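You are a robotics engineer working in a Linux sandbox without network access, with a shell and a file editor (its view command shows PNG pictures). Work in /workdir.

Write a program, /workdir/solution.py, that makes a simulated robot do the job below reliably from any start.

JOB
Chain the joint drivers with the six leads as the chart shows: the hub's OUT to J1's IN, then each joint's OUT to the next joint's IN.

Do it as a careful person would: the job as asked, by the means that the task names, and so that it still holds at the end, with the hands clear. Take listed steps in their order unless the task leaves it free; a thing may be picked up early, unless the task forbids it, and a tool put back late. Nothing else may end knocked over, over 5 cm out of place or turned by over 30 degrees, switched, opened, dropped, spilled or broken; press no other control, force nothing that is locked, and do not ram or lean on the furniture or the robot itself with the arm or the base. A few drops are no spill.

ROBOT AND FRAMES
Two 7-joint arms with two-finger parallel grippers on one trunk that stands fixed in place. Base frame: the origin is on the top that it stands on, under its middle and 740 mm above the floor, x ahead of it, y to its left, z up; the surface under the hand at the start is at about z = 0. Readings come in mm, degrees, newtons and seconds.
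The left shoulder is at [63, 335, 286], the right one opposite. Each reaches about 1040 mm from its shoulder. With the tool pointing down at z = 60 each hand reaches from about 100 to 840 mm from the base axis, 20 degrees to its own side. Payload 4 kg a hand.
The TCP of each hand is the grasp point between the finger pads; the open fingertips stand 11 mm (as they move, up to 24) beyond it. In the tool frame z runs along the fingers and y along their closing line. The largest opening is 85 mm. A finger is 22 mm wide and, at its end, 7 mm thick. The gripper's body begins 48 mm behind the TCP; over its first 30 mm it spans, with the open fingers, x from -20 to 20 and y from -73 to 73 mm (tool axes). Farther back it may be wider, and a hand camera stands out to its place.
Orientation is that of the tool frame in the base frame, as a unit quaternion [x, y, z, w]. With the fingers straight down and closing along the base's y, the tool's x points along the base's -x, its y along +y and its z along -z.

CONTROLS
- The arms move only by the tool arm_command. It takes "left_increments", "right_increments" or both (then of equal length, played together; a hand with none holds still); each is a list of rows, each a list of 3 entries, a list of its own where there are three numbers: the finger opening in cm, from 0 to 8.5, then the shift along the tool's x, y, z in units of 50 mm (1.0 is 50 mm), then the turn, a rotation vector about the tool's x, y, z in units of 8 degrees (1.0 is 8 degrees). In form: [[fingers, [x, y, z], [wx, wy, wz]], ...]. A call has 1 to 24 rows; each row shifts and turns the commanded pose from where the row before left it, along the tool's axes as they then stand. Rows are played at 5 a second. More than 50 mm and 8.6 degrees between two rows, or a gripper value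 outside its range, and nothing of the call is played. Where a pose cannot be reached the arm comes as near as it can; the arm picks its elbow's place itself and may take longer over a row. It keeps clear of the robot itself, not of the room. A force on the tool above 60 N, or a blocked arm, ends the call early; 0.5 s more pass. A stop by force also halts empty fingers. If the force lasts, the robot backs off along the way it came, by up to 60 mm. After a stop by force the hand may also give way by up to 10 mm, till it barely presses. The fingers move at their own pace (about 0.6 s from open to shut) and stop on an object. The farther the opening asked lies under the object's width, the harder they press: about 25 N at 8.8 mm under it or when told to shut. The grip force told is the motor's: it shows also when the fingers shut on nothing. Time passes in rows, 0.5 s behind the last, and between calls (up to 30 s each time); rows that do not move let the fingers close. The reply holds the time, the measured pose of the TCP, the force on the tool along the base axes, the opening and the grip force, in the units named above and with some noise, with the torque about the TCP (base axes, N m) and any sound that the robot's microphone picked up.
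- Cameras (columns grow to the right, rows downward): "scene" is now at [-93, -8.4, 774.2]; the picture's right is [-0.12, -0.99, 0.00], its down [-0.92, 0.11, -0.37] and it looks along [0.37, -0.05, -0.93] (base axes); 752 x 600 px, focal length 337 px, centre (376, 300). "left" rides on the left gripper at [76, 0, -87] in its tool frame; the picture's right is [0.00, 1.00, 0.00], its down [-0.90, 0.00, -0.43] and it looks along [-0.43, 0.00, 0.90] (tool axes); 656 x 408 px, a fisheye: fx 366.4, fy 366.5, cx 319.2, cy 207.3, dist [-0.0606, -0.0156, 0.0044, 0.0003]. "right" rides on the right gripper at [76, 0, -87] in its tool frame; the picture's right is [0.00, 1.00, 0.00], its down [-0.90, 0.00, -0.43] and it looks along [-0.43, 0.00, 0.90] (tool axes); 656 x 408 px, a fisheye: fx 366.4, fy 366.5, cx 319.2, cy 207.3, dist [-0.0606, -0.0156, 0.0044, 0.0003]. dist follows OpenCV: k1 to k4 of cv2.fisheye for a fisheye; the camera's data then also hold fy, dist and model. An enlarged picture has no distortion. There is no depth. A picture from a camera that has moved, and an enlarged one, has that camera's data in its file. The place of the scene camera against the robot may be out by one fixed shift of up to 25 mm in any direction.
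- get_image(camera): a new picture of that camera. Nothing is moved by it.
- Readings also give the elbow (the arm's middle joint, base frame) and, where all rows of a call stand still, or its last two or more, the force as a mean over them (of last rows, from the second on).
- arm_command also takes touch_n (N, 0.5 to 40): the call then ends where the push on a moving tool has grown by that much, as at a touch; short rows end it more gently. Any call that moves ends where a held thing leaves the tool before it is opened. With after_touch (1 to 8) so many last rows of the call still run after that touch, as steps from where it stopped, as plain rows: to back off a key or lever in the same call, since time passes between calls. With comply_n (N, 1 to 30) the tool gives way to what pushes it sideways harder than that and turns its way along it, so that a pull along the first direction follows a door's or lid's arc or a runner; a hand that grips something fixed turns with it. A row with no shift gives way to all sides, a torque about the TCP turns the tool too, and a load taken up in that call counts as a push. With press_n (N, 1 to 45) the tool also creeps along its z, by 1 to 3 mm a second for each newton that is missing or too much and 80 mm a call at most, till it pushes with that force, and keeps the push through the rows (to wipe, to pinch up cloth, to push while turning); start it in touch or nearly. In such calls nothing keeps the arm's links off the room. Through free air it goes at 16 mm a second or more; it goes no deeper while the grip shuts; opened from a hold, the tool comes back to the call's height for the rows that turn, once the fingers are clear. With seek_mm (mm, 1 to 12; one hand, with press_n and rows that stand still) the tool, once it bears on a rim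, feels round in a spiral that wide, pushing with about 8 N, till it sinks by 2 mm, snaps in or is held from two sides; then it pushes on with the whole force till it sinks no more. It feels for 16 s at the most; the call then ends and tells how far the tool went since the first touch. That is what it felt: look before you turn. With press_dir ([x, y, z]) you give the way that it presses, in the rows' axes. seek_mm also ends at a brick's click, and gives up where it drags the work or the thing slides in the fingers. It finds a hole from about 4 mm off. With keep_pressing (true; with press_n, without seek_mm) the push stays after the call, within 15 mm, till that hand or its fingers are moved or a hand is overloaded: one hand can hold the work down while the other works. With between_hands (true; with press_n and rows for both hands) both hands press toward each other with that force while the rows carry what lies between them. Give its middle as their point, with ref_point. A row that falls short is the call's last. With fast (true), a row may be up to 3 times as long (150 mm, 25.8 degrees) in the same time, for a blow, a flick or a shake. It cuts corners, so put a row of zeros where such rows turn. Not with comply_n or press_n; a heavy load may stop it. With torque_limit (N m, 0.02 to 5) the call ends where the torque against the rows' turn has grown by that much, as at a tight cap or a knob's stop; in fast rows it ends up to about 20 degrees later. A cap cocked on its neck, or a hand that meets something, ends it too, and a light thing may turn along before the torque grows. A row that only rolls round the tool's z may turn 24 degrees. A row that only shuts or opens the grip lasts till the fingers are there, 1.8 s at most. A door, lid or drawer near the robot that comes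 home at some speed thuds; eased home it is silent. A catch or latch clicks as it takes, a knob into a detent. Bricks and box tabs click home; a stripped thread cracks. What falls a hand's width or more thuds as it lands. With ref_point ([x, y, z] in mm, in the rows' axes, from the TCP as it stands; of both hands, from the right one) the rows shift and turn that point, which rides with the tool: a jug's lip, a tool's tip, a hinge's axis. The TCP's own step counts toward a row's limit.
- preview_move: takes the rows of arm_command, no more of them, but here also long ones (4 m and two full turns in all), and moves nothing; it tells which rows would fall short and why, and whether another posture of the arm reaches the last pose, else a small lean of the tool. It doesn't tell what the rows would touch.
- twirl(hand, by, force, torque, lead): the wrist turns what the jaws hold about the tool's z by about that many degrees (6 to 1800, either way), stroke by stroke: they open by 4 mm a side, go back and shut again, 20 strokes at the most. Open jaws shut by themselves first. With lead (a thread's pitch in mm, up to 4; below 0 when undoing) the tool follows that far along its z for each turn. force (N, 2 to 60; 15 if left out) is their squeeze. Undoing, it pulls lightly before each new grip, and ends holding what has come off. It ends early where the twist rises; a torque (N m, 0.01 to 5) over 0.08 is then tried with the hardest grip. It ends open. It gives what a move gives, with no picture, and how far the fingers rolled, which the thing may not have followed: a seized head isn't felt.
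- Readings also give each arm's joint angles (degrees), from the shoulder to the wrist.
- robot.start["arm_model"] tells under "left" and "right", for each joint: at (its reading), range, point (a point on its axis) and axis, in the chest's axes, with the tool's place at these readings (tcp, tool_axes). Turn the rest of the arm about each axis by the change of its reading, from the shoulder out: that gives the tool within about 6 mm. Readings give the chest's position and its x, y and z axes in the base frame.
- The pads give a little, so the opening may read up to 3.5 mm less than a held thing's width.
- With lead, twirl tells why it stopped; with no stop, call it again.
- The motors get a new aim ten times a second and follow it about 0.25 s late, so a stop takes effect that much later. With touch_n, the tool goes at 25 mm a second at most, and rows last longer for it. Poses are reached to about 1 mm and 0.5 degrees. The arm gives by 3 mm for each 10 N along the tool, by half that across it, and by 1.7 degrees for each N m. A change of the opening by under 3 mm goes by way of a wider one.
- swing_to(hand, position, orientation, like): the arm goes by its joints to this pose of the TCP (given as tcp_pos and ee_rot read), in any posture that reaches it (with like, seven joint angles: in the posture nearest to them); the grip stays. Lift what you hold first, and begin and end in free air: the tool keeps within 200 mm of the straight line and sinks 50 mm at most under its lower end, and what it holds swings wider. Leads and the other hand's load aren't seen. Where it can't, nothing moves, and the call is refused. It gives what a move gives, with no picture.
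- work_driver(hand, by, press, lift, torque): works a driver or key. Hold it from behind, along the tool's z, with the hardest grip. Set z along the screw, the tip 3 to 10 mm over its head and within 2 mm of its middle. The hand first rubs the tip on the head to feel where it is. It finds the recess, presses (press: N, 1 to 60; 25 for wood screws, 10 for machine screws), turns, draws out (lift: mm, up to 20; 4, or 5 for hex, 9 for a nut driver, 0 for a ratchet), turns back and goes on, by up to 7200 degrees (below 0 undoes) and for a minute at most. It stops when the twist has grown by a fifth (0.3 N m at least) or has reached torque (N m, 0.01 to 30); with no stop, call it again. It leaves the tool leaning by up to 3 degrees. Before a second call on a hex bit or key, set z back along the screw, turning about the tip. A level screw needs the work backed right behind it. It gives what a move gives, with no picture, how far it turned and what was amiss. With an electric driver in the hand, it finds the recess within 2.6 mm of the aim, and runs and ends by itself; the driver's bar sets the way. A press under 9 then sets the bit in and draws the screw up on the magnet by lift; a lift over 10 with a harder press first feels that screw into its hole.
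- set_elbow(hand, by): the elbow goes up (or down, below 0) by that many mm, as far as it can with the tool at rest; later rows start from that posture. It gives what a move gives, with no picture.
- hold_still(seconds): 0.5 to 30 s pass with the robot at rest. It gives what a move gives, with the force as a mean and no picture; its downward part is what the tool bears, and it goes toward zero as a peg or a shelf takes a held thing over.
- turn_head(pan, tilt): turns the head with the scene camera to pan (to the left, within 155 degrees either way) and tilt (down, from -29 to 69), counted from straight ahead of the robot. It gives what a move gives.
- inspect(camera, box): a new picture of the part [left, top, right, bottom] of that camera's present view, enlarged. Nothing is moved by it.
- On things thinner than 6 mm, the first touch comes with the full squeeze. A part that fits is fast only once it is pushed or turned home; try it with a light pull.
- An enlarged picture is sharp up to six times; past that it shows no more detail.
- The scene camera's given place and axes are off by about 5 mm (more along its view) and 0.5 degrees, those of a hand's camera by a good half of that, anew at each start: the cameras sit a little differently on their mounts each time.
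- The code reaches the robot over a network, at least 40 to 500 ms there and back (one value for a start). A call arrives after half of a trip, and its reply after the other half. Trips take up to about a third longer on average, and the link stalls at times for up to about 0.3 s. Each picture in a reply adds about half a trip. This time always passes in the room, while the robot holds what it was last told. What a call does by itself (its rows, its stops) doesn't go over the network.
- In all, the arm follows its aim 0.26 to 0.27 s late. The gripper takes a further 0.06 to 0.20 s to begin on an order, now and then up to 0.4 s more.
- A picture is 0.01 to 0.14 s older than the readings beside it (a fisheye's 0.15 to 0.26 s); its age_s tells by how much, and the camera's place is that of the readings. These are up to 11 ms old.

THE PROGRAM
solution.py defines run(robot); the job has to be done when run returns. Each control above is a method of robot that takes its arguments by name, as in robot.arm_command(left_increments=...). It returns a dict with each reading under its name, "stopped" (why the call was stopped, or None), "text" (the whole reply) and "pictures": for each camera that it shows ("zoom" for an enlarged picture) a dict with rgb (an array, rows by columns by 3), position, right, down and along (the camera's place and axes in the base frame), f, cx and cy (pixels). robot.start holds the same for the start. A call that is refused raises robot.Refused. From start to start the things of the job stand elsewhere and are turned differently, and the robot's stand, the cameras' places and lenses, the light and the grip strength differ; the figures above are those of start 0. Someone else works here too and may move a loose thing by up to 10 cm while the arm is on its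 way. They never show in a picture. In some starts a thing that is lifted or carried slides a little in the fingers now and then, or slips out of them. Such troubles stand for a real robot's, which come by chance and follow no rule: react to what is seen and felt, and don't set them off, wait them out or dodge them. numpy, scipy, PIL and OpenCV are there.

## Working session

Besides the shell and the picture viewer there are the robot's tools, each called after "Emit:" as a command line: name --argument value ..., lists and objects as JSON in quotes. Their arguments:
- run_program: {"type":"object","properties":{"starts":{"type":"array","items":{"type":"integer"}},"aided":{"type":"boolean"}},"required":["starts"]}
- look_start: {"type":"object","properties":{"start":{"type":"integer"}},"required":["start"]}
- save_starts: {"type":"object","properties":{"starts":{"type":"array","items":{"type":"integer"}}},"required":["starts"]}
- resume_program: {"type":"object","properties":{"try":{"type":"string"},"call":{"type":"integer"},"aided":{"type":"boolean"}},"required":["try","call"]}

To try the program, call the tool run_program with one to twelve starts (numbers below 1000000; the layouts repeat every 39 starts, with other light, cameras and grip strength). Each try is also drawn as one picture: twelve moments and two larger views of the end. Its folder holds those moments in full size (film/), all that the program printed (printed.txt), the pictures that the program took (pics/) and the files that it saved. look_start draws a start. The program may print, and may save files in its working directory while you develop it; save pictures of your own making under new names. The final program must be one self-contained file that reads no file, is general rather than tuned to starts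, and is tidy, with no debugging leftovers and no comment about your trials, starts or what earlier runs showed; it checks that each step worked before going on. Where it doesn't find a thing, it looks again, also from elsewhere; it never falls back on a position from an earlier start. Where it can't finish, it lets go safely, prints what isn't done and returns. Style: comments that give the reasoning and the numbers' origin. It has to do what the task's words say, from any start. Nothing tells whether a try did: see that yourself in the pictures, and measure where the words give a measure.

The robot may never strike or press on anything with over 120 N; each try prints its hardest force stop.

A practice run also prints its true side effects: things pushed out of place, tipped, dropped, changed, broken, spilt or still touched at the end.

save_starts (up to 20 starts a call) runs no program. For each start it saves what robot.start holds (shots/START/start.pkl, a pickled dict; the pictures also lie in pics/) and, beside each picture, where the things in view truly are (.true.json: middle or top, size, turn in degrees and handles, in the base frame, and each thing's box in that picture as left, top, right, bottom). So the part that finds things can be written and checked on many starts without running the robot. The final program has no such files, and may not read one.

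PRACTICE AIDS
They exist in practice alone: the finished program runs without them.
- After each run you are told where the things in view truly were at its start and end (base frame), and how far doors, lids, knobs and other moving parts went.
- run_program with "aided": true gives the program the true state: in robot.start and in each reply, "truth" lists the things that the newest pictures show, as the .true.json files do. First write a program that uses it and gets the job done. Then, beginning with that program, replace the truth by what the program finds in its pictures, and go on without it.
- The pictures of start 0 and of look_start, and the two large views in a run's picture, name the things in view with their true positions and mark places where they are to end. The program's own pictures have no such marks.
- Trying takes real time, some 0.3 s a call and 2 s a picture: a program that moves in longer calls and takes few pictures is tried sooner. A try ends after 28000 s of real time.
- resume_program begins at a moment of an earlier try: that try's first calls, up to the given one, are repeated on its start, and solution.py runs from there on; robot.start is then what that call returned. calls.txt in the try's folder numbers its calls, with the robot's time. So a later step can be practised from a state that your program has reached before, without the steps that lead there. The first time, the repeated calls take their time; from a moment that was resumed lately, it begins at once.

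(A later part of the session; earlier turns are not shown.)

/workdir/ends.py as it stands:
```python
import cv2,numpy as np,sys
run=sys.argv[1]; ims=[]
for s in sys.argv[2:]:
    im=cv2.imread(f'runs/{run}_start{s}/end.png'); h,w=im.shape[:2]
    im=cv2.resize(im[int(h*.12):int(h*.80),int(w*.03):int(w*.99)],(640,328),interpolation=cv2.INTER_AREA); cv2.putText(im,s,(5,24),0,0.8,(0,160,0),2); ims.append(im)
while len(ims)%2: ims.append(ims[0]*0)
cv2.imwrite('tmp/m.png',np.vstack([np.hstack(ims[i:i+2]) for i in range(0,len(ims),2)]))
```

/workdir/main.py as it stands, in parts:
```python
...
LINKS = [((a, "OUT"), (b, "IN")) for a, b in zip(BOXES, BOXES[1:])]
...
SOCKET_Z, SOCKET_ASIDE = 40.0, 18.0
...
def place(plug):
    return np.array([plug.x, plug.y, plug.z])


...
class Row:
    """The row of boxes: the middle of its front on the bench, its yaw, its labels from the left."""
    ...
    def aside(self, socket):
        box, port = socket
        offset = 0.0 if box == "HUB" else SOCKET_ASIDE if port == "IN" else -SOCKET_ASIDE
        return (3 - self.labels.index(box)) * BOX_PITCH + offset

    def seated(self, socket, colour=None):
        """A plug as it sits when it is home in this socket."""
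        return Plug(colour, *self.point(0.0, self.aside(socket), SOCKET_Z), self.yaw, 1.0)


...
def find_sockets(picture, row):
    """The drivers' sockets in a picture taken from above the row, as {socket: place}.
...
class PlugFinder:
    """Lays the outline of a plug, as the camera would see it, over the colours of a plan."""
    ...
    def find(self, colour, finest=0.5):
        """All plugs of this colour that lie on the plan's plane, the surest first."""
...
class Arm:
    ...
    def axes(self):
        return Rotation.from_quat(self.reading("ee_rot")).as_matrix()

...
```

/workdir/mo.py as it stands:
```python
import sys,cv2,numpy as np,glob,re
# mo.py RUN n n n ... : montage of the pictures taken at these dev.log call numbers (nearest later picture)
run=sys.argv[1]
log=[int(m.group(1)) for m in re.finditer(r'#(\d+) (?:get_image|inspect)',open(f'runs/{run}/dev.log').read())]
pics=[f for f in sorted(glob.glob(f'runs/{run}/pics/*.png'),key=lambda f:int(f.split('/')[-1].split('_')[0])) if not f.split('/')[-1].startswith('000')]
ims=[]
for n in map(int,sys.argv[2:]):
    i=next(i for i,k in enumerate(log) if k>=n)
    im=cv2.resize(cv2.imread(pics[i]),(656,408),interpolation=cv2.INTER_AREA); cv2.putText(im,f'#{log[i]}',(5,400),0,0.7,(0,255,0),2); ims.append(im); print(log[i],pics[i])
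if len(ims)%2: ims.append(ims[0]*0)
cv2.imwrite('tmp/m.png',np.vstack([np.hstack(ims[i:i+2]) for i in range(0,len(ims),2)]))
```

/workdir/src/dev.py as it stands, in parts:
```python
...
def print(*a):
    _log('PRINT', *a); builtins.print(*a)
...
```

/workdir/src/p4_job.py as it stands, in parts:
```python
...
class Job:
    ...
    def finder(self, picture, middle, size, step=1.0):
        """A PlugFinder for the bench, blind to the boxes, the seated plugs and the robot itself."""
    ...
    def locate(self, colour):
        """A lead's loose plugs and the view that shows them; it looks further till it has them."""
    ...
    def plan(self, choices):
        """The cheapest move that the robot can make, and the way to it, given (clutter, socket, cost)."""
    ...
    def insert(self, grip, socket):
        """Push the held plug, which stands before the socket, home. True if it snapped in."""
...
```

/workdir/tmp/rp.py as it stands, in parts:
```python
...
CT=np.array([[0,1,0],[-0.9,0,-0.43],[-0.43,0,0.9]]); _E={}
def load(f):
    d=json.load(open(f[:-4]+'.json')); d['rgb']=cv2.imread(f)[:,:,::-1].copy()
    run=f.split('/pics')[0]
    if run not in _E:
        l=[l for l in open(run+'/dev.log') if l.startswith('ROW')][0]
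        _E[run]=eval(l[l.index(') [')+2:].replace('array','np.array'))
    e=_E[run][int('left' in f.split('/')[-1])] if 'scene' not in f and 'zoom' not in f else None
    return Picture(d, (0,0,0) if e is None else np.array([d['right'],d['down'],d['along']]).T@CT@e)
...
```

View /workdir/tmp/m.png

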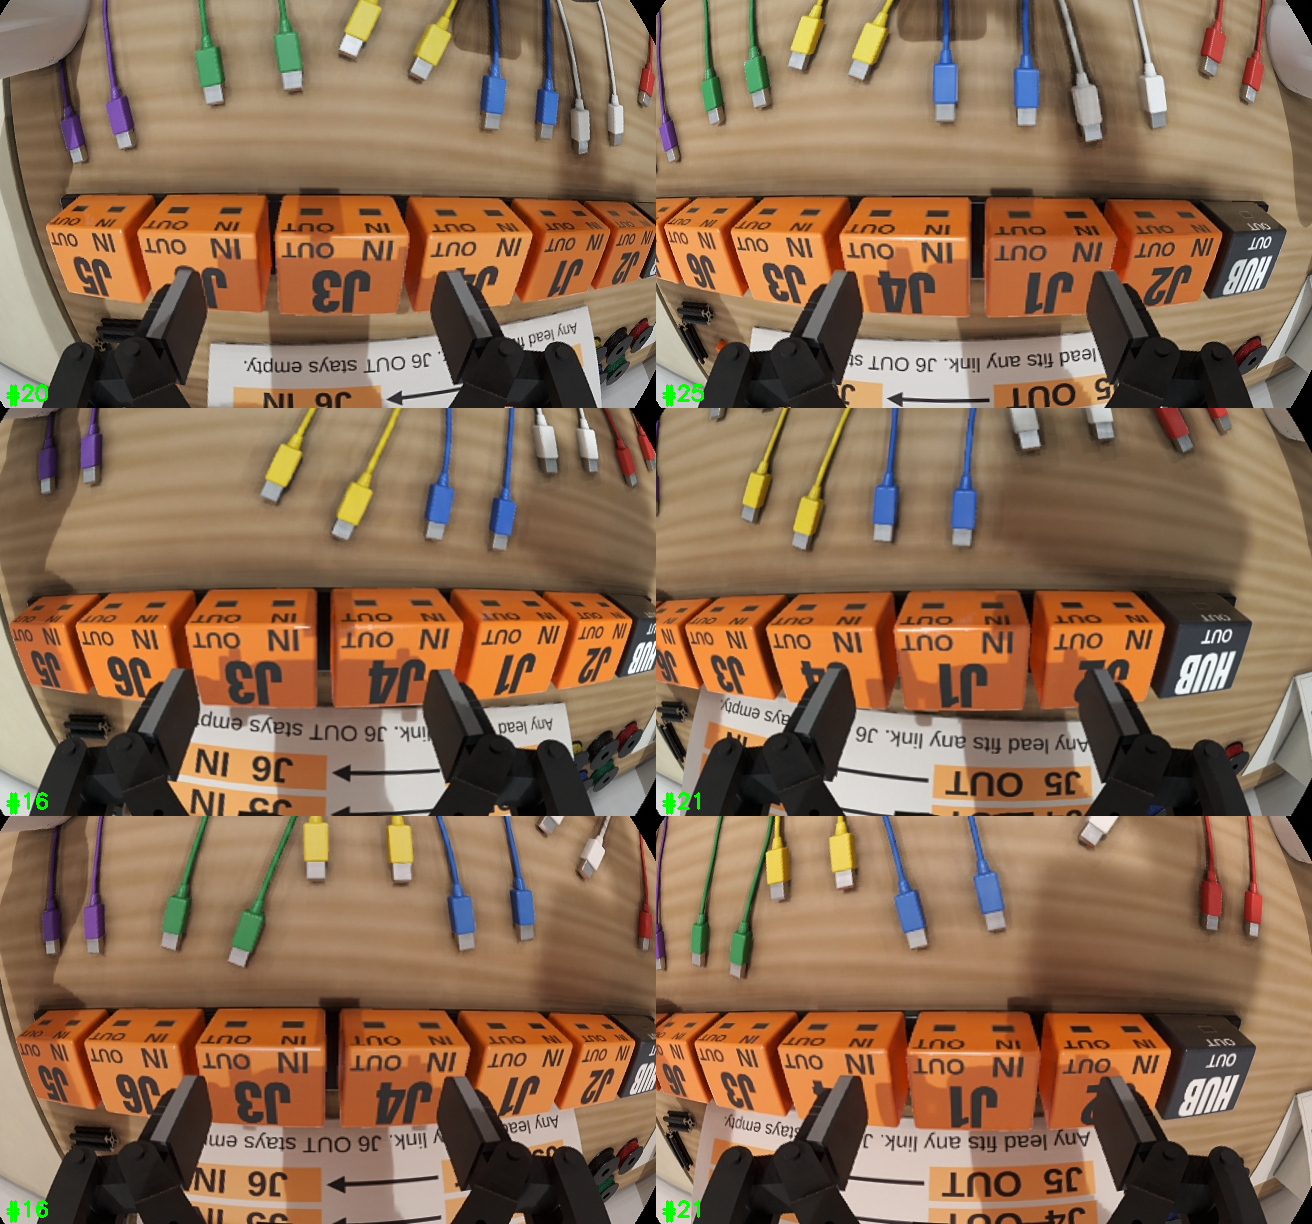

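```bash
cd /workdir && cat > tmp/t_depth.py <<'E'
import sys; sys.path.insert(0,'/workdir/tmp')
from rp import *
from itertools import combinations
np.set_printoptions(precision=1,suppress=True,linewidth=200)
for d in sorted(glob.glob('runs/02[56]_*')):
    run=d.split('/')[1]
    lines=open(f'/workdir/runs/{run}/dev.log').read().split('\n')
    m=re.search(r'ROW Row\(\[ *(\S+) +(\S+).*?\],(\S+)\)','\n'.join(lines)); fx=min((218,268),key=lambda v:abs(v-float(m[1]))); my=min((-10,-60,-110),key=lambda v:abs(v-float(m[2])))
    row=Row((fx,my),0,"HUB J2 J1 J4 J3 J6 J5".split())
    pics=[f for f in sorted(glob.glob(f'/workdir/runs/{run}/pics/*.png'),key=lambda f:int(f.split('/')[-1].split('_')[0])) if not f.split('/')[-1].startswith('000')]
    k=-1; sel={'right':[],'left':[]}; first=True
    for l,l2 in zip(lines,lines[1:]):
        if re.search(r'#\d+ (get_image|inspect)',l):
            k+=1
            if k in (4,5,6): sel['right'].append(pics[k])
            if l2.startswith('> proud') and 'left' in l and len(sel['left'])<3: sel['left'].append(pics[k])
    out=[run]
    for hand,fs in sel.items():
        if not fs: continue
        ps=[load(f) for f in fs]
        def err():
            S=[find_sockets(p,row) for p in ps]
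            e=np.array([(v-place(row.seated(k)))[:2] for s in S for k,v in s.items()])
            hs=[(p.eye[2]-SOCKET_Z)*(abs(row.aside(a)-row.aside(b))/np.linalg.norm(s[a]-s[b])-1) for p,s in zip(ps,S) for a,b in combinations(s,2) if a[0]!=b[0]]
            return (np.median(e,0),np.median(hs)) if hs else (np.zeros(2),0)
        e0,h=err()
        sight=np.array([11-76,0,21.5+87.]); sight=sight/sight[2]
        for p in ps: p.eye=p.eye+(p.axes.T@CT)@(-sight*h)
        e1,h1=err()
        out.append(f'{hand[0]} {e0} h{h:.1f} -> {e1} h{h1:.1f}')
    print(*out,sep=' | ')
E
python3 tmp/t_depth.py
```

```text
025_start1 | r [-1.8 -0.7] h-2.3 -> [-1.2 -0.7] h0.0 | l [-0.2 -0.1] h-0.5 -> [-0.1 -0.3] h0.0
025_start11 | r [-0.8 -0.3] h-0.3 -> [-0.7 -0.2] h-0.0 | l [-0.5 -2.2] h4.3 -> [-1.1 -1.3] h-0.0
025_start13 | r [-0.5  0.2] h1.9 -> [-0.9  0.1] h0.0
025_start14 | r [-1.9 -0.7] h-4.3 -> [-1.4 -0.3] h-0.0 | l [-1.3  0.8] h-0.1 -> [-1.3  0.7] h0.0
025_start15 | r [-1.7 -0.2] h0.6 -> [-1.9 -0.3] h0.0 | l [-1.8 -1. ] h0.9 -> [-1.9 -0.8] h-0.1
025_start17 | r [-0.9  0.4] h1.3 -> [-1.1  0.3] h-0.0 | l [-1.6 -0.8] h-2.6 -> [-1.2 -0.1] h0.0
025_start19 | r [-0.7 -0.3] h2.0 -> [-1.1 -0.7] h-0.0 | l [-2.3 -1.4] h-6.6 -> [-1.5 -0. ] h-0.4
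025_start20 | r [-1.7 -0.2] h-0.3 -> [-1.7 -0.2] h0.0 | l [-1.8  0.3] h1.6 -> [-2.  -0.1] h0.1
025_start22 | r [-1.4 -0.3] h-0.6 -> [-1.3 -0.4] h-0.0 | l [-2.  -1.1] h-1.6 -> [-1.7 -0.6] h0.1
025_start6 | r [-1.9 -1.6] h-2.0 -> [-1.5 -1.5] h-0.1 | l [-1.9 -1.2] h-0.4 -> [-1.8 -1.1] h0.0
025_start7 | r [-1.3 -0.3] h1.0 -> [-1.3 -0.4] h0.0 | l [-0.8  0. ] h2.1 -> [-1.1 -0.6] h0.1
025_start8 | r [-1.6  1.2] h-1.2 -> [-1.2  1.4] h-0.0 | l [-1.8 -1.8] h-3.5 -> [-1.2 -0.5] h0.0
026_start23 | r [-0.2  0.2] h2.5 -> [-0.9  0. ] h-0.1 | l [-1.6 -0.3] h-3.4 -> [-1.   0.2] h0.1
026_start24 | r [-1.1 -0.3] h-1.7 -> [-0.9 -0.2] h0.0 | l [-0.9 -0.4] h-0.4 -> [-0.8 -0.4] h-0.0
026_start26 | r [-0.1 -0.3] h5.7 -> [-0.7 -0.7] h0.3
026_start28 | r [-0.4  0.1] h4.5 -> [-1.7 -0.2] h0.1 | l [ 8.  -0.2] h-5.4 -> [8.6 1.4] h-0.3
026_start29 | r [ 0.7 -0.9] h6.1 -> [-0.4 -1.8] h1.1
026_start30 | r [-1.9 -0.7] h-2.4 -> [-1.7 -0.2] h-0.0 | l [-0.4 -0. ] h1.1 -> [-0.6 -0.5] h0.0
026_start32 | r [-0.  -0.4] h3.5 -> [-0.9 -0.7] h-0.0 | l [-0.9 -1.7] h5.6 -> [-1.9 -0.5] h-0.1
026_start37 | r [-1.1 -0.2] h0.8 -> [-1.2 -0.2] h-0.0 | l [-0.9 -0.5] h3.8 -> [-1.6 -0.3] h-0.1
026_start38 | r [-0.2  0. ] h5.0 -> [-0.7 -0.3] h-0.0
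026_start60 | r [-1.8 -0.1] h-0.1 -> [-1.8 -0.1] h-0.0 | l [-0.9 -0.1] h3.0 -> [-1.3 -0. ] h-0.1
026_start72 | r [-1.5 -0.6] h-2.0 -> [-1.1 -0.2] h-0.0 | l [-0.5  0.5] h4.0 -> [-1.1 -0.3] h0.1
026_start74 | r [-1.3 -0.4] h1.4 -> [-1.5 -0.6] h-0.0 | l [-2.2 -2.1] h-5.8 -> [-1.1 -0.6] h-0.1
```

```bash
cd /workdir && python3 sm.py 026_start32,026_start74,026_start60 | grep -v "c[0-4]\.[0-9] g[0-9]*/-\?[0-9]*R\?n\? dir in$"; python3 ends.py 026 32 74 60
```

```text
== 026_start32
5 L228 #144 t252 ~ ~ l yel(152,-135,h-72,0.87) J3I c0.0 g14/0 dir seek in
8 L371 #239 t417 l pur(168,-311,h20,0.85) J4O c6.2 g24/15R dir in
10 L457 #293 t516 ~ ~ r red(190,229,h26,0.87) J6I c1.5 g17/10 dir FETCH in ~ ~
11 L530 #348 t644 NOTSEEN
12 L567 #377 t676 NOTSEEN l red(154,-167,h-66,0.50) J5O c24.8 g115/-10 stg slide(108,-186)
13 L627 #424 t739 ~ ~ ~ ~ ~ ~ ~ ~ NOTSEEN
14 L749 #537 t907 ~ ~ ~ ~ ~ ~ ~ ~ ~ ~ PRINT Stopped: no loose red plug can be found ~
== 026_start74
0 L34 #28 t57 r whi(119,115,h17,0.91) HUBO c0.0 g14/0 dir EASE in
1 L80 #56 t109 r whi(145,54,h-41,0.89) J1I c3.9 g24/22 dir seek in
2 L127 #87 t164 r blu(93,12,h11,0.54) J2I c23.0 g14/30 stg put
4 L210 #140 t254 ~ ~ ~ ~ r blu(116,-34,h-52,0.88) J1O c11.2 g20/22 stg put
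5 L260 #177 t328 r blu(117,-34,h-54,0.90) J1O c18.8 g3/15R stg touch#193 high+1.4 put
8 L384 #254 t467 ~ ~ l yel(183,-101,h-46,0.80) J3I c5.0 g20/-10R dir in
12 L553 #359 t659 l pur(147,-296,h-58,0.84) J5I c16.8 g75/-10 stg slide(159,-248)
13 L596 #389 t697 l pur(155,-251,h-54,0.88) J5I c10.0 g14/-20 stg put
15 L717 #479 t798 ~ ~ r red(134,162,h-11,0.89) J5O c12.0 g-12/0 stg FETCH touch#514
17 L820 #552 t950 l red(114,-260,h0,0.72) J5O c18.2 g125/0 stg slide(164,-253)
18 L857 #576 t986 l red(130,-315,h-43,0.82) J5O c18.8 g95/-20 stg slide(95,-279)
19 L895 #600 t1028 NOTSEEN
20 L940 #636 t1066 NOTSEEN l red(17,-166,h-137,0.47) J5O c26.0 g3/10 stg MISS
21 L1008 #693 t1134 ~ ~ ~ ~ ~ ~ ~ ~ ~ ~ PRINT Stopped: no loose red plug can be found ~
== 026_start60
0 L26 #22 t48 r whi(97,64,h-4,0.87) HUBO c11.0 g14/30 stg put
2 L99 #65 t137 r whi(104,-7,h-32,0.89) J1I c43.5 g17/30 stg slide(117,7) put touch#85
4 L177 #111 t225 r blu(113,-26,h35,0.99) J2I c15.2 g24/40n stg put
6 L255 #159 t311 r blu(206,-93,h-13,0.94) J1O c1.0 g14/-10 dir touch#173 high+3.2 EASE-FAIL NOT-IN put touch#188
7 L303 #190 t370 r blu(157,134,h55,0.81) J1O c2.5 g20/0n dir ->stg touch#204 slide(108,183) put touch#209
8 L340 #211 t405 r blu(181,134,h34,0.87) J1O c7.8 g14/-10n dir ->stg put touch#227
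9 L372 #229 t437 r blu(133,140,h45,0.75) J1O c7.6 g20/-10Rn dir slide(135,120) ROLL
10 L432 #273 t490 r blu(157,136,h44,0.90) J1O c8.0 g20/0 dir ->stg touch#289 slide(117,194) put touch#292
11 L469 #294 t530 r blu(183,109,h23,0.80) J1O c16.8 g45/10n stg put
12 L500 #311 t564 r blu(181,-60,h-50,0.90) J1O c18.2 g65/15n stg slide(161,-60)
13 L530 #327 t590 r blu(178,-39,h-43,0.89) J1O c37.8 g105/30n stg slide(178,10)
14 L560 #343 t619 r blu(170,-6,h-44,0.85) J1O c31.7 g65/22n stg slide(173,13)
15 L590 #359 t644 r blu(181,6,h-38,0.67) J1O c2.5 g14/-10n dir touch#376 slide(179,76) EASE in
16 L642 #390 t699 r yel(115,-102,h-71,0.89) J2O c3.0 g14/0R dir ROLL
17 L671 #406 t733 r yel(154,-91,h-54,0.88) J2O c3.0 g14/0R dir ROLL
18 L701 #422 t774 ~ ~ l yel(153,-92,h-55,0.88) J2O c7.5 g17/10 dir touch#450 high+2.6 ROLL
19 L750 #457 t853 l yel(114,-103,h-74,0.90) J3I c7.5 g17/10 dir ROLL
20 L789 #482 t904 l yel(155,-144,h-37,0.82) J3I c0.0 g14/0 dir EASE in
21 L835 #509 t957 l yel(209,-105,h-59,0.62) J2O c51.2 g115/15 stg slip#525 slide(177,-143)
22 L866 #527 t990 l yel(208,-111,h-49,0.68) J2O c52.2 g85/0R stg touch#540 MISS
23 L894 #543 t1024 l yel(209,-104,h-55,0.67) J2O c51.2 g95/10n stg touch#554 MISS
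24 L919 #556 t1053 l yel(209,-103,h-57,0.66) J2O c54.2 g75/-10Rn stg touch#568 MISS
25 L945 #570 t1083 l yel(209,-103,h-54,0.66) J2O c60.0 g115/22 stg touch#587 slide(176,-140)
26 L980 #591 t1124 l yel(206,-106,h-51,0.76) J2O c56.8 g125/30n stg touch#602 MISS
27 L1005 #604 t1150 l yel(205,-103,h-51,0.76) J2O c59.2 g145/40 stg touch#616 MISS
28 L1031 #618 t1176 l yel(205,-103,h-51,0.79) J2O c61.8 g95/15n stg touch#629 MISS
29 L1056 #631 t1202 l yel(207,-100,h-51,0.70) J2O c61.2 g75/0Rn stg touch#644 MISS touch#646
30 L1087 #650 t1237 l yel(209,-97,h-55,0.66) J2O c58.2 g125/10R stg touch#661 high+2.9 slide(192,-87)
31 L1117 #666 t1275 l yel(207,-78,h-41,0.69) J2O c50.2 g95/15 stg touch#681 slide(170,-111)
32 L1148 #683 t1311 l yel(196,-88,h-45,0.82) J2O c47.7 g65/10n stg slide(172,-132)
34 L1229 #733 t1399 PRINT Stopped: dev time limit ~
```

View /workdir/tmp/m.png

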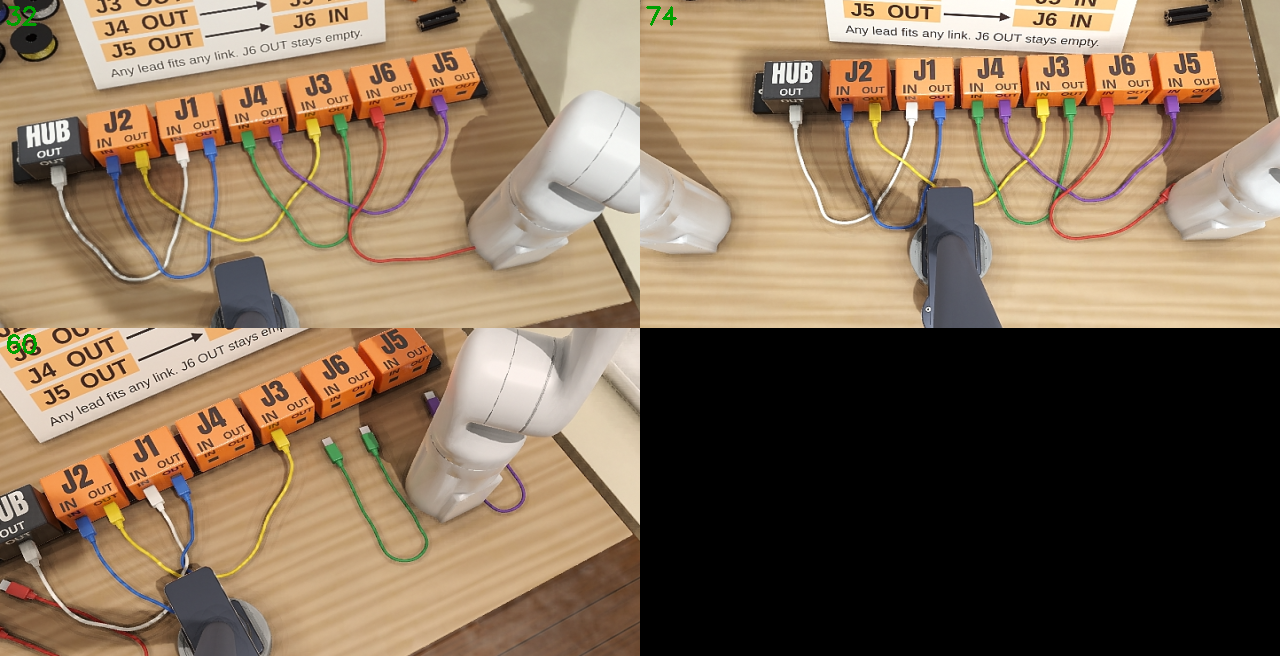

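```bash
cd /workdir && sed -n 457,640p runs/026_start32/dev.log | grep -v "preview\|arm_c" | cut -c1-220 | head -70; python3 mo.py 026_start32 349 353 366 380 400 426
```

```text
> plug_in [[J5 OUT] [J6 IN]] 
> locate red 
   #299 t530 swing l  [329.9 600.3 379.9] F [ 0.1 -0.2 -0.2] w 85.3 q [-44   9   2  83   0  88 136]  
   #300 t535 swing r  [229.8   0.2 340.1] F [0.  0.4 1.1] w 85.0 q [ 58   8  -5  91   1  80 116]  
   #305 get_image {'camera': 'right'}
< locate [[red(212.4,183.0,7,h24.5,s0.85) red(190.5,229.5,7,h26.0,s0.83)] _]
> plan [[C:red(212.4,183.0,7,h24.5,s0.85) [J5 OUT] 0.0] [C:red(190.5,229.5,7,h26.0,s0.83) [J6 IN] 12.0]] 
< plan [M(13.5 right red(190.5,229.5,7,h26.0,s0.83) ('J6', 'IN') G(17, 10, False, True) True) []]
> look_closely red(190.5,229.5,7,h26.0,s0.83) 
   #311 get_image {'camera': 'right'}
< look_closely C:red(190.6,229.8,7,h26.0,s0.87)
> plan [[C:red(190.6,229.8,7,h26.0,s0.87) [J6 IN] 0.0]] 
< plan [M(1.5 right red(190.6,229.8,7,h26.0,s0.87) ('J6', 'IN') G(17, 10, False, True) True) []]
> pick M(1.5 right red(190.6,229.8,7,h26.0,s0.87) ('J6', 'IN') G(17, 10, False, True) True) [] 
< pick M(1.5 right red(190.6,229.8,7,h26.0,s0.87) ('J6', 'IN') G(17, 10, False, True) True)
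> fetch M(1.5 right red(190.6,229.8,7,h26.0,s0.87) ('J6', 'IN') G(17, 10, False, True) True) [[J5 OUT] [J6 IN]] 
< fetch M(1.5 right red(250.9,-204.4,72,h-0.0,s1.00) ('J6', 'IN') G(17, 10, False, True) True)
> insert G(17, 10, False, True) [J6 IN] 
< insert True
   #343 t632 swing r  [ 329.8 -600.6  379.6] F [ 0.1  0.1 -0.4] w 22.1 q [-44   9   2  83   0  88 136]  
   #344 t638 swing l  [230.3  -0.  339.9] F [-0.2 -0.4 -0.1] w 85.3 q [ 59   9  -4  91   1  80 117]  
   #349 get_image {'camera': 'left'}
> proud _ [J6 IN] red 
< proud 1.5
< plug_in None
> plug_in [[J5 OUT] [J6 IN]] 
> locate red 
   #354 get_image {'camera': 'left'}
   #357 get_image {'camera': 'left'}
   #360 get_image {'camera': 'left'}
   #363 get_image {'camera': 'left'}
   #366 get_image {'camera': 'left'}
   #369 get_image {'camera': 'left'}
   #374 get_image {'camera': 'left'}
< locate [[red(154.5,-166.6,7,h-66.0,s0.50)] _]
> plan [[C:red(154.5,-166.6,7,h-66.0,s0.50) [J5 OUT] 0.0]] 
< plan [M(17.9 left red(154.5,-166.6,7,h-66.0,s0.50) ('J5', 'OUT') G(115, 0, False, True) False) []]
> look_closely red(154.5,-166.6,7,h-66.0,s0.50) 
   #378 get_image {'camera': 'left'}
< look_closely None
< plug_in None
> plug_in [[J5 OUT] [J6 IN]] 
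> locate red 
   #383 get_image {'camera': 'left'}
   #388 get_image {'camera': 'left'}
   #393 get_image {'camera': 'left'}
   #396 get_image {'camera': 'left'}
   #400 get_image {'camera': 'left'}
   #405 get_image {'camera': 'left'}
   #410 get_image {'camera': 'left'}
< locate [[red(154.7,-167.0,7,h-66.0,s0.50)] _]
> plan [[C:red(154.7,-167.0,7,h-66.0,s0.50) [J5 OUT] 0.0]] 
< plan [M(24.8 left red(154.7,-167.0,7,h-66.0,s0.50) ('J5', 'OUT') G(115, -10, False, True) False) []]
> look_closely red(154.7,-167.0,7,h-66.0,s0.50) 
   #414 get_image {'camera': 'left'}
< look_closely None
> plan [[C:red(154.7,-167.0,7,h-66.0,s0.50) [J5 OUT] 0.0]] 
< plan [M(24.8 left red(154.7,-167.0,7,h-66.0,s0.50) ('J5', 'OUT') G(115, -10, False, True) False) []]
> pick M(24.8 left red(154.7,-167.0,7,h-66.0,s0.50) ('J5', 'OUT') G(115, -10, False, True) False) [] 
< pick M(24.8 left red(154.7,-167.0,7,h-66.0,s0.50) ('J5', 'OUT') G(115, -10, False, True) False)
> slide_out M(24.8 left red(154.7,-167.0,7,h-66.0,s0.50) ('J5', 'OUT') G(115, -10, False, True) False) C:red(154.7,-167.0,7,h-66.0,s0.50) 
< slide_out M(24.8 left red(108.7,-186.6,7,h-66.0,s0.50) ('J5', 'OUT') G(115, -10, False, True) False)
< plug_in None
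> plug_in [[J5 OUT] [J6 IN]] 
> locate red 
349 runs/026_start32/pics/396_left.png
354 runs/026_start32/pics/401_left.png
366 runs/026_start32/pics/414_left.png
383 runs/026_start32/pics/431_left.png
400 runs/026_start32/pics/449_left.png
440 runs/026_start32/pics/490_left.png
```

View /workdir/tmp/m.png

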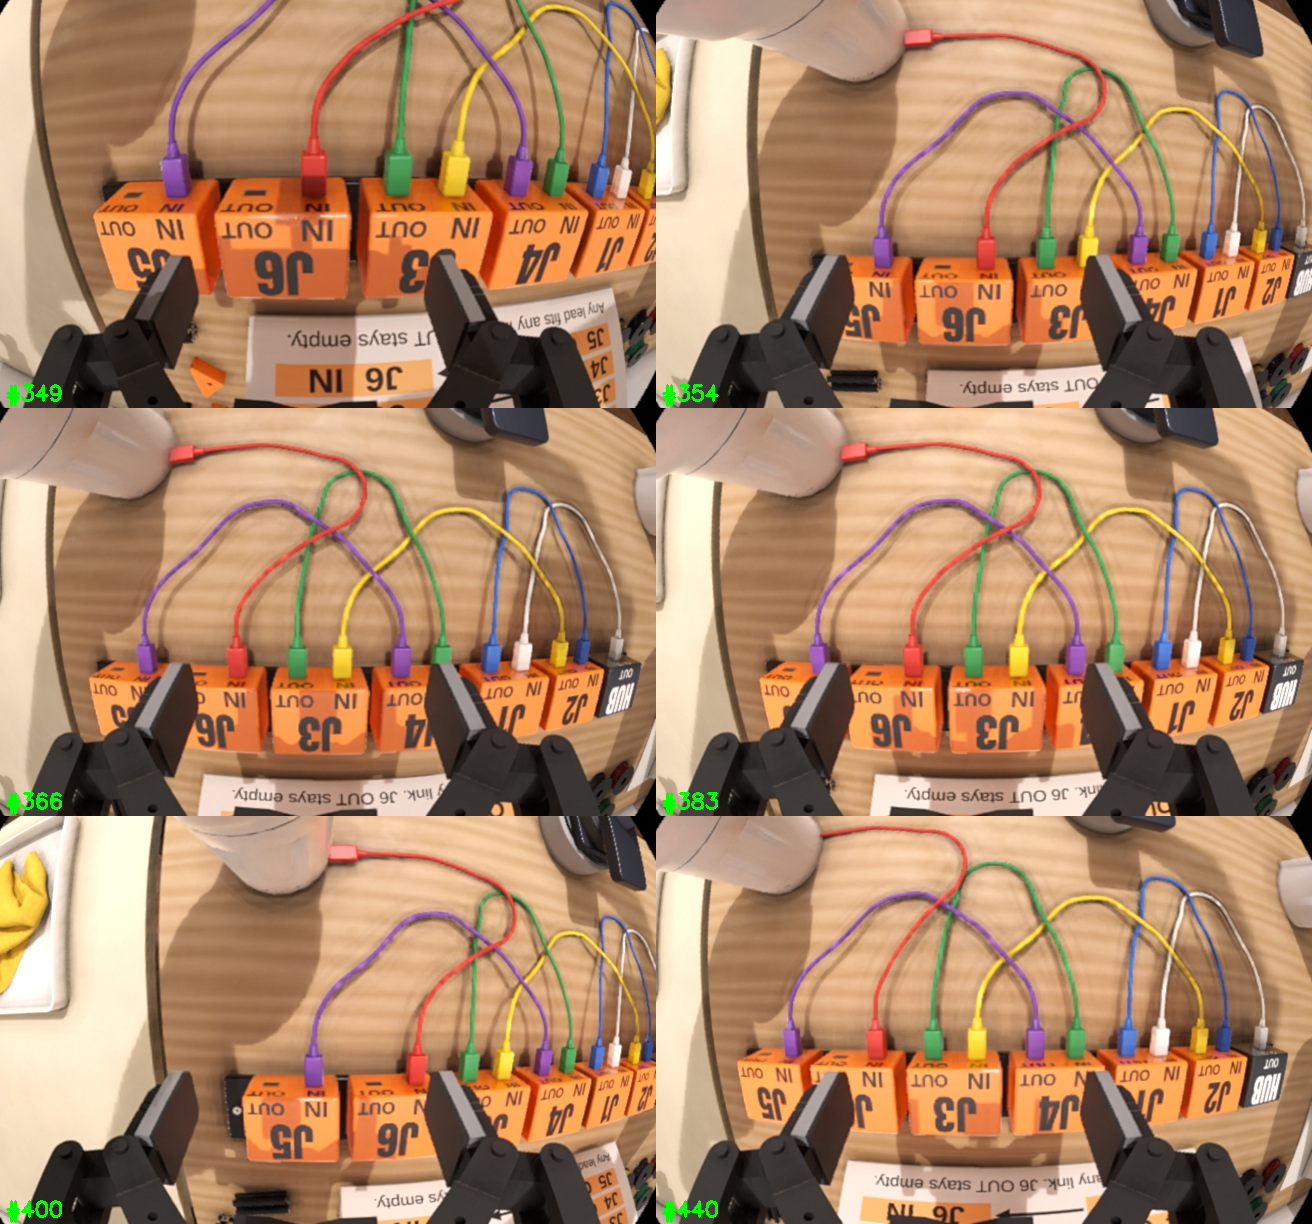

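```bash
cd /workdir && cat > tmp/t_land.py <<'E'
import re,glob
for f in sorted(glob.glob('runs/02[056]_*/dev.log')):
    t=open(f).read(); m=re.search(r'ROW Row\(\[ *(\S+) +(\S+)',t); fx,my=float(m[1]),float(m[2])
    at=t.split('> plug_in')[1:]
    for i,a in enumerate(at):
        m=re.search(r"> fetch M\(\S+ (\w)\w+ (\w+)\(.*?\('(\w+)', '(\w+)'\) G\((\S+), (\S+), (\w).*?\) (\w)",a)
        if m and i+1<len(at):
            seg=a[a.index('> fetch'):a.index('< fetch')]
            P=re.findall(r'arm_c . (?:\{.*?\})? *\[ *(\S+) +(\S+) +(\S+?) *\]',seg)
            loc=re.search(r'< locate.*',at[i+1]); loc=re.findall(r'\((\S+?)\.\d,(\S+?)\.\d,7,h(\S+?)\.\d,s(\S+?)\)',loc.group(0)) if loc else None
            print(f.split('/')[1][1:].replace('_start',':'),f'{fx:.0f},{my:.0f}',m[2],m[3]+m[4][0],f'g{m[5]}/{m[6]}{m[7]}','dir' if m[8]=='T' else 'stg','end',[round(float(v)) for v in P[-1]] if P else None,'->',[' '.join(l) for l in loc or []],'more',len(at)-i-1)
E
python3 tmp/t_land.py
```

```text
20:0 267,-60 red J5O g20/-10F stg end [201, -237, 40] -> ['124 -221 4 0.89', '184 -235 -1 0.82'] more 5
20:12 267,-11 red J5O g24/15F dir end [232, -219, 94] -> ['227 -151 23 0.88'] more 1
20:18 267,-60 red J5O g24/15F dir end [232, -269, 96] -> ['143 -210 69 0.83'] more 2
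20:2 267,-60 red J5O g24/15F dir end [233, -268, 94] -> ['136 -211 77 0.83'] more 2
20:25 268,-60 red J5O g24/0F stg end [196, -251, 35] -> ['96 -184 80 0.85', '225 -244 20 0.56'] more 5
20:27 267,-110 red J5O g24/15F dir end [232, -318, 95] -> ['176 -243 49 0.92'] more 2
20:31 265,-60 red J6I g17/10F dir end [236, -203, 93] -> ['125 -208 -4 0.89'] more 2
20:36 266,-60 red J5O g14/10F stg end [188, -253, 32] -> ['131 -150 35 0.92', '189 -244 11 0.75'] more 4
20:4 216,-11 red J6I g20/10T dir end [183, -154, 93] -> ['110 -183 -34 0.81'] more 10
20:5 267,-61 red J5O g20/-20F stg end None -> ['110 230 21 0.93', '130 179 18 0.82'] more 8
20:5 267,-61 red J5O g45/0F stg end [179, -253, 29] -> ['125 -217 52 0.89', '199 -253 3 0.57'] more 7
20:9 218,-10 red J5O g14/0F stg end [141, -203, 33] -> ['68 -152 24 0.94', '138 -185 38 0.87'] more 9
25:1 266,-61 red J6I g17/10F dir end [236, -203, 94] -> ['175 -299 -43 0.90'] more 1
25:11 267,-60 red J5O g24/15F dir end [233, -268, 96] -> ['168 -171 54 0.92'] more 1
25:14 266,-11 red J5O g24/22F dir end [233, -220, 97] -> ['249 -133 20 0.73'] more 1
25:15 266,-60 red J5O g24/15F dir end [231, -269, 94] -> ['171 -172 52 0.92'] more 1
25:17 267,-60 red J5O g24/15F dir end [232, -268, 95] -> ['170 -175 54 0.89'] more 1
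25:19 267,-60 red J5O g24/15F dir end [233, -269, 94] -> ['105 -144 89 0.88'] more 3
25:20 266,-60 red J5O g24/22F dir end [233, -268, 97] -> ['165 -177 52 0.92'] more 1
25:22 267,-10 red J5O g24/22F dir end [235, -217, 98] -> ['228 -143 26 0.89'] more 1
25:6 266,-62 red J6I g17/10F dir end [237, -207, 93] -> ['198 -304 -34 0.88'] more 5
25:7 267,-60 red J5O g24/15F dir end [232, -268, 94] -> ['166 -168 54 0.92'] more 1
25:8 216,-9 red J5O g17/0F stg end [137, -201, 36] -> ['55 -126 38 0.93', '139 -189 34 0.87'] more 3
26:23 268,-60 red J5O g24/15F dir end [233, -268, 95] -> ['172 -178 49 0.89'] more 1
26:24 267,-60 red J5O g24/15F dir end [232, -269, 94] -> ['168 -167 52 0.91'] more 1
26:28 268,-60 red J5O g24/15F dir end [233, -268, 94] -> ['173 -171 52 0.93'] more 1
26:30 266,-60 red J5O g24/15F dir end [230, -269, 93] -> ['141 -205 77 0.85'] more 2
26:32 268,-60 red J6I g17/10F dir end [238, -204, 94] -> ['154 -166 -66 0.50'] more 4
26:37 267,-60 red J5O g24/15F dir end [233, -268, 95] -> ['166 -165 54 0.92'] more 2
26:72 267,-60 red J5O g24/15F dir end [230, -269, 95] -> ['144 -234 72 0.87'] more 3
26:74 217,-60 red J5O g-12/0F stg end [146, -253, 29] -> ['54 -200 29 0.93', '107 -257 32 0.89'] more 6
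```

```bash
cd /workdir && python3 mo.py 026_start60 160 191 391 483 510 717; sed -n 255,303p runs/026_start60/dev.log | grep -v "preview" | cut -c1-200
```

```text
160 runs/026_start60/pics/193_right.png
193 runs/026_start60/pics/230_right.png
391 runs/026_start60/pics/439_right.png
486 runs/026_start60/pics/539_left.png
510 runs/026_start60/pics/564_left.png
734 runs/026_start60/pics/796_left.png
> plug_in [[J1 OUT] [J2 IN]] 
> locate blue 
   #162 t314 arm_c r  [162.5 -47.  216.2] F [-0.5  0.3  0.8] w 84.9 q [ 55  11  -2 115 -14  63 130]  
   #163 get_image {'camera': 'right'}
< locate [[blu(205.5,-93.0,7,h-14.0,s0.81)] _]
> plan [[C:blu(205.5,-93.0,7,h-14.0,s0.81) [J1 OUT] 0.0]] 
< plan [M(2.4 right blu(205.5,-93.0,7,h-14.0,s0.81) ('J1', 'OUT') G(14, -10, False, True) True) []]
> look_closely blu(205.5,-93.0,7,h-14.0,s0.81) 
   #166 t318 arm_c r  [231.6 -87.3 136.4] F [ 0.7 -0.2 -0.1] w 84.9 q [ 46  21   3 120 -15  51 148]  
   #167 get_image {'camera': 'right'}
< look_closely C:blu(206.0,-93.0,7,h-13.2,s0.94)
> plan [[C:blu(206.0,-93.0,7,h-13.2,s0.94) [J1 OUT] 0.0]] 
< plan [M(1.0 right blu(206.0,-93.0,7,h-13.2,s0.94) ('J1', 'OUT') G(14, -10, False, True) True) []]
> pick M(1.0 right blu(206.0,-93.0,7,h-13.2,s0.94) ('J1', 'OUT') G(14, -10, False, True) True) [] 
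   #169 t322 arm_c r  [177.4 -87.8  87.6] F [ 0.3  0.2 -0.3] w 32.1 q [ 97  20  27 139   1  22  95]  
   #170 t325 arm_c r {'touch_n': 6} [188.7 -88.8  43.3] F [-0.2 -0.1 -0.7] w 32.1 q [ 88  29  21 140  -2  11  99]  
   #171 t326 arm_c r  [188.7 -88.8  43.4] F [ 0.4 -0.1 -1.1] w 8.4 q [ 88  29  21 140  -2  11  99]  
   #172 t328 arm_c r  [188.7 -88.7  43.4] F [ 0.2 -0.4  0.9] w 32.3 q [ 88  29  21 140  -2  11  99]  
   #173 t330 arm_c r {'touch_n': 6} [188.6 -88.9  31.3] F [0.  0.1 1.5] w 32.3 q [ 87  32  19 141  -2   8  98] stopped in row 5 (right hand): the force on the tool changed by as much as was asked; the
   #174 t332 arm_c r  [188.6 -88.8  32.1] F [-0.1  0.9  2.8] w 14.9 q [ 87  31  19 141  -2   8  98]  
< pick M(1.0 right blu(206.0,-93.0,7,h-13.2,s0.94) ('J1', 'OUT') G(14, -10, False, True)+3.2 True)
   #175 t335 arm_c r  [180.4 -42.4  96.6] F [-0.1  1.3 -0.5] w 14.8 q [ 94  21  22 132   4  25 103]  
   #176 t337 arm_c r {'touch_n': 7} [181.2 -42.8  65.3] F [ 0.3 -0.3  0.7] w 14.8 q [ 92  26  20 134   3  18 104]  
> insert G(14, -10, False, True)+3.2 [J1 OUT] 
   #177 t338 arm_c r  [181.2 -42.8  65.2] F [ 0.2  1.3 -0.6] w 14.8 q [ 92  26  20 134   3  18 104]  
   #178 t342 arm_c r {'press_n': 22} [196.6 -43.2  66.5] F [-11.7  -0.8   4.3] w 14.8 q [ 86  26  17 133   3  19 108]  
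   #179 t344 arm_c r {'press_n': 1.5} [195.7 -42.5  65.1] F [-1.8  0.1 -0.5] w 14.8 q [ 88  27  19 133   4  18 105]  
> ease_in [J1 OUT] 
   #181 t348 arm_c r {'press_n': 24} [203.4 -43.3  66.2] F [-26.4   1.7   3.9] w 14.8 q [ 83  26  16 132   4  19 107]  
   #182 t350 arm_c r {'press_n': 1.5} [202.6 -43.   64.8] F [-1.2  0.5 -0.4] w 14.8 q [ 86  27  18 133   5  18 104]  
   #183 t353 arm_c r {'press_n': 38} [203.8 -43.   65.1] F [-37.9   2.5   2.8] w 14.8 q [ 81  26  14 132   4  19 108]  
   #184 t355 arm_c r {'press_n': 1.5} [202.8 -42.4  64.7] F [-2.1 -0.5 -0.6] w 14.8 q [ 86  27  17 133   6  18 104]  
< ease_in False
   #185 t357 arm_c r  [181.5 -42.6  64.6] F [-0.5 -0.9  0.3] w 14.8 q [ 90  26  18 134   6  18 100]  
< insert False
> put_down M(1.0 right blu(199.2,-42.1,40,h0.1,s1.00) ('J1', 'OUT') G(14, -10, False, True)+3.2 True) C:blu(205.5,-93.0,7,h-14.0,s0.81) -(216.0,79.9,40,h0.1,s1.00) 
   #187 t361 arm_c r  [143.1 110.4  96.5] F [-0.3  0.6 -0.5] w 14.8 q [ 95  33  13 107   4  38 102]  
   #188 t364 arm_c r {'touch_n': 5} [142.8 110.4  52.8] F [ 0.2 -0.1  0.2] w 14.8 q [ 94  38  12 109   4  32 100] stopped in row 11 (right hand): the force on the tool changed by as much as was asked;
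< put_down None
   #189 t367 arm_c r  [142.8 110.5  52.7] F [-0.7 -0.5 -0.6] w 22.2 q [ 94  38  12 109   4  32 100]  
   #190 t370 arm_c r {'touch_n': 5} [132.2 109.3 111.1] F [ 0.2 -0.6  0.6] w 22.2 q [ 96  31  12 106   6  41  99]  
< plug_in None
> plug_in [[J1 OUT] [J2 IN]] 
```

View /workdir/tmp/m.png

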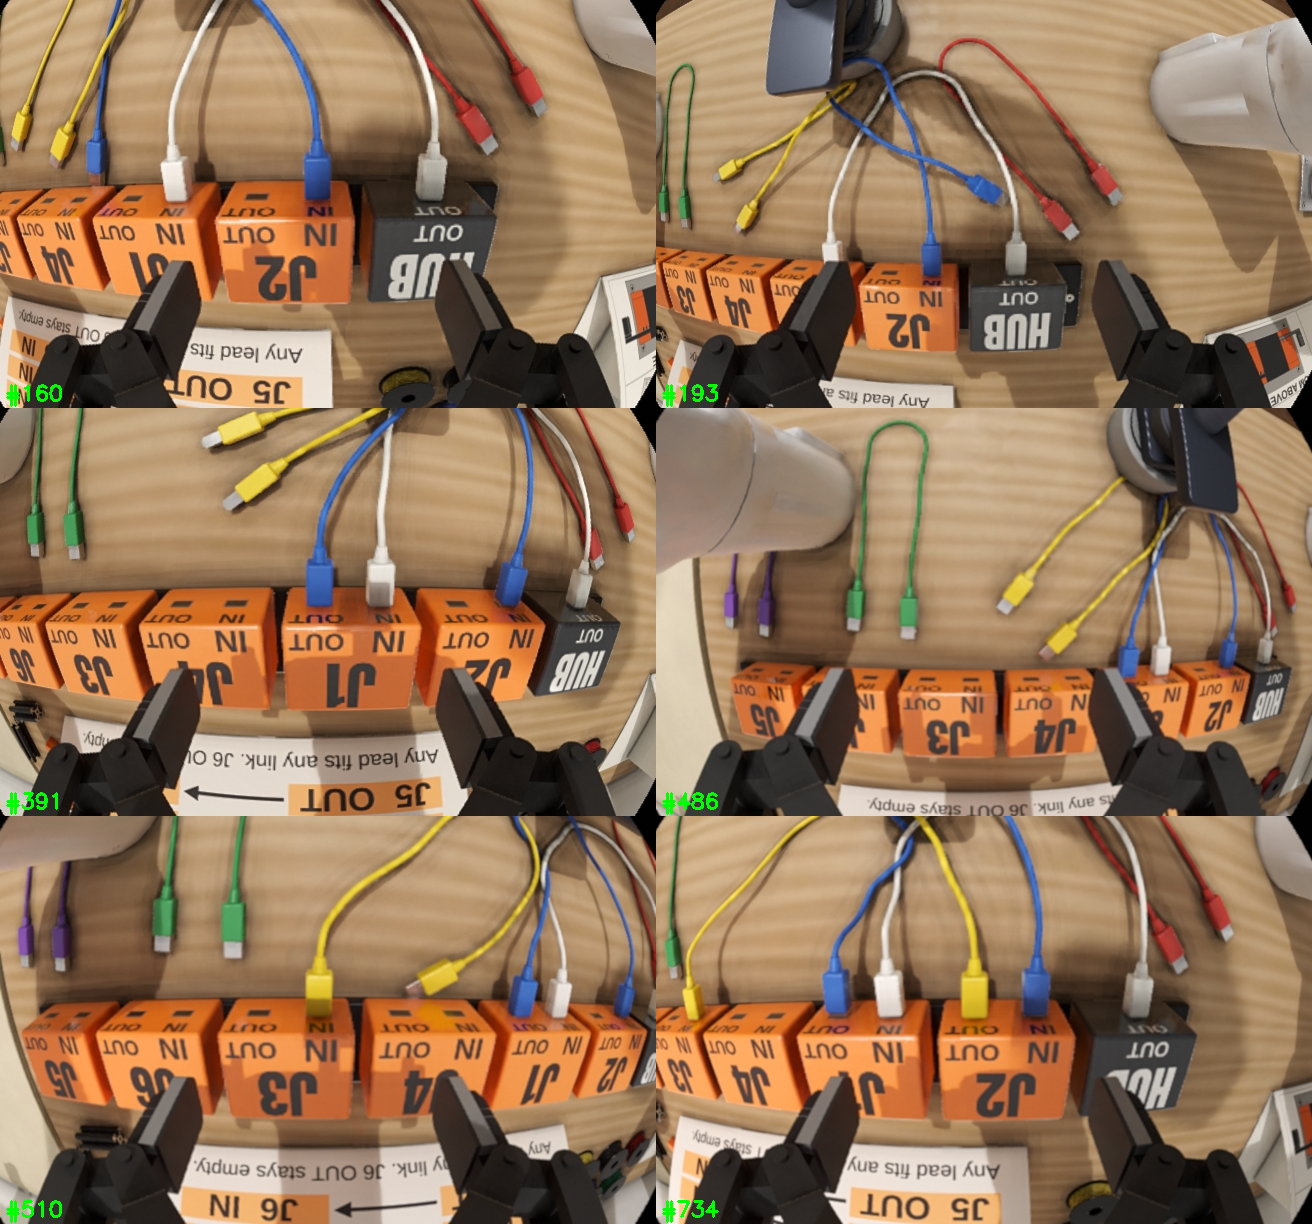

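```bash
cd /workdir && cat > tmp/t_f.py <<'E'
import sys; sys.path.insert(0,'/workdir/tmp')
from rp import *
row=Row((268,-60),0,"HUB J2 J1 J4 J3 J6 J5".split())
ims=[]
for n in ('401','414','449'):
    pic=load(f'/workdir/runs/026_start32/pics/{n}_left.png')
    job=Job(R); job.row=row; job.arm=job.arms[1]; job.arm.finger_outlines=lambda:[]
    job.seated={s:1 for l in LINKS for s in l if s!=('J5','OUT')}
    f=job.finder(pic,(110,-200),(300,400))
    import main
    fd=[]
    old=PlugFinder.rate
    def rate(s,p):
        r=old(s,p); fd.append(r); return r
    PlugFinder.rate=rate; f.find('red'); PlugFinder.rate=old
    print(n,[np.round(p[1:],2).tolist() for p in fd])
    a=(f.plan.rgb*(0.5+0.5*f.plan.seen[...,None]))[...,::-1].astype(np.uint8); b=cv2.cvtColor((f.shares['red']*255).astype(np.uint8),cv2.COLOR_GRAY2BGR)
    ims.append(np.vstack([a,b]))
cv2.imwrite('tmp/m.png',np.hstack(ims))
E
python3 tmp/t_f.py
```

```text
401 [[71.88, -285.61, 6.7, -86.0, 0.34], [71.4, -285.77, 6.7, -87.5, 0.33]]
414 [[70.79, -283.79, 6.7, -89.0, 0.31], [71.43, -283.78, 6.7, -87.5, 0.33]]
449 [[71.1, -286.94, 6.7, -87.5, 0.35], [69.76, -286.66, 6.7, -90.5, 0.32]]
```

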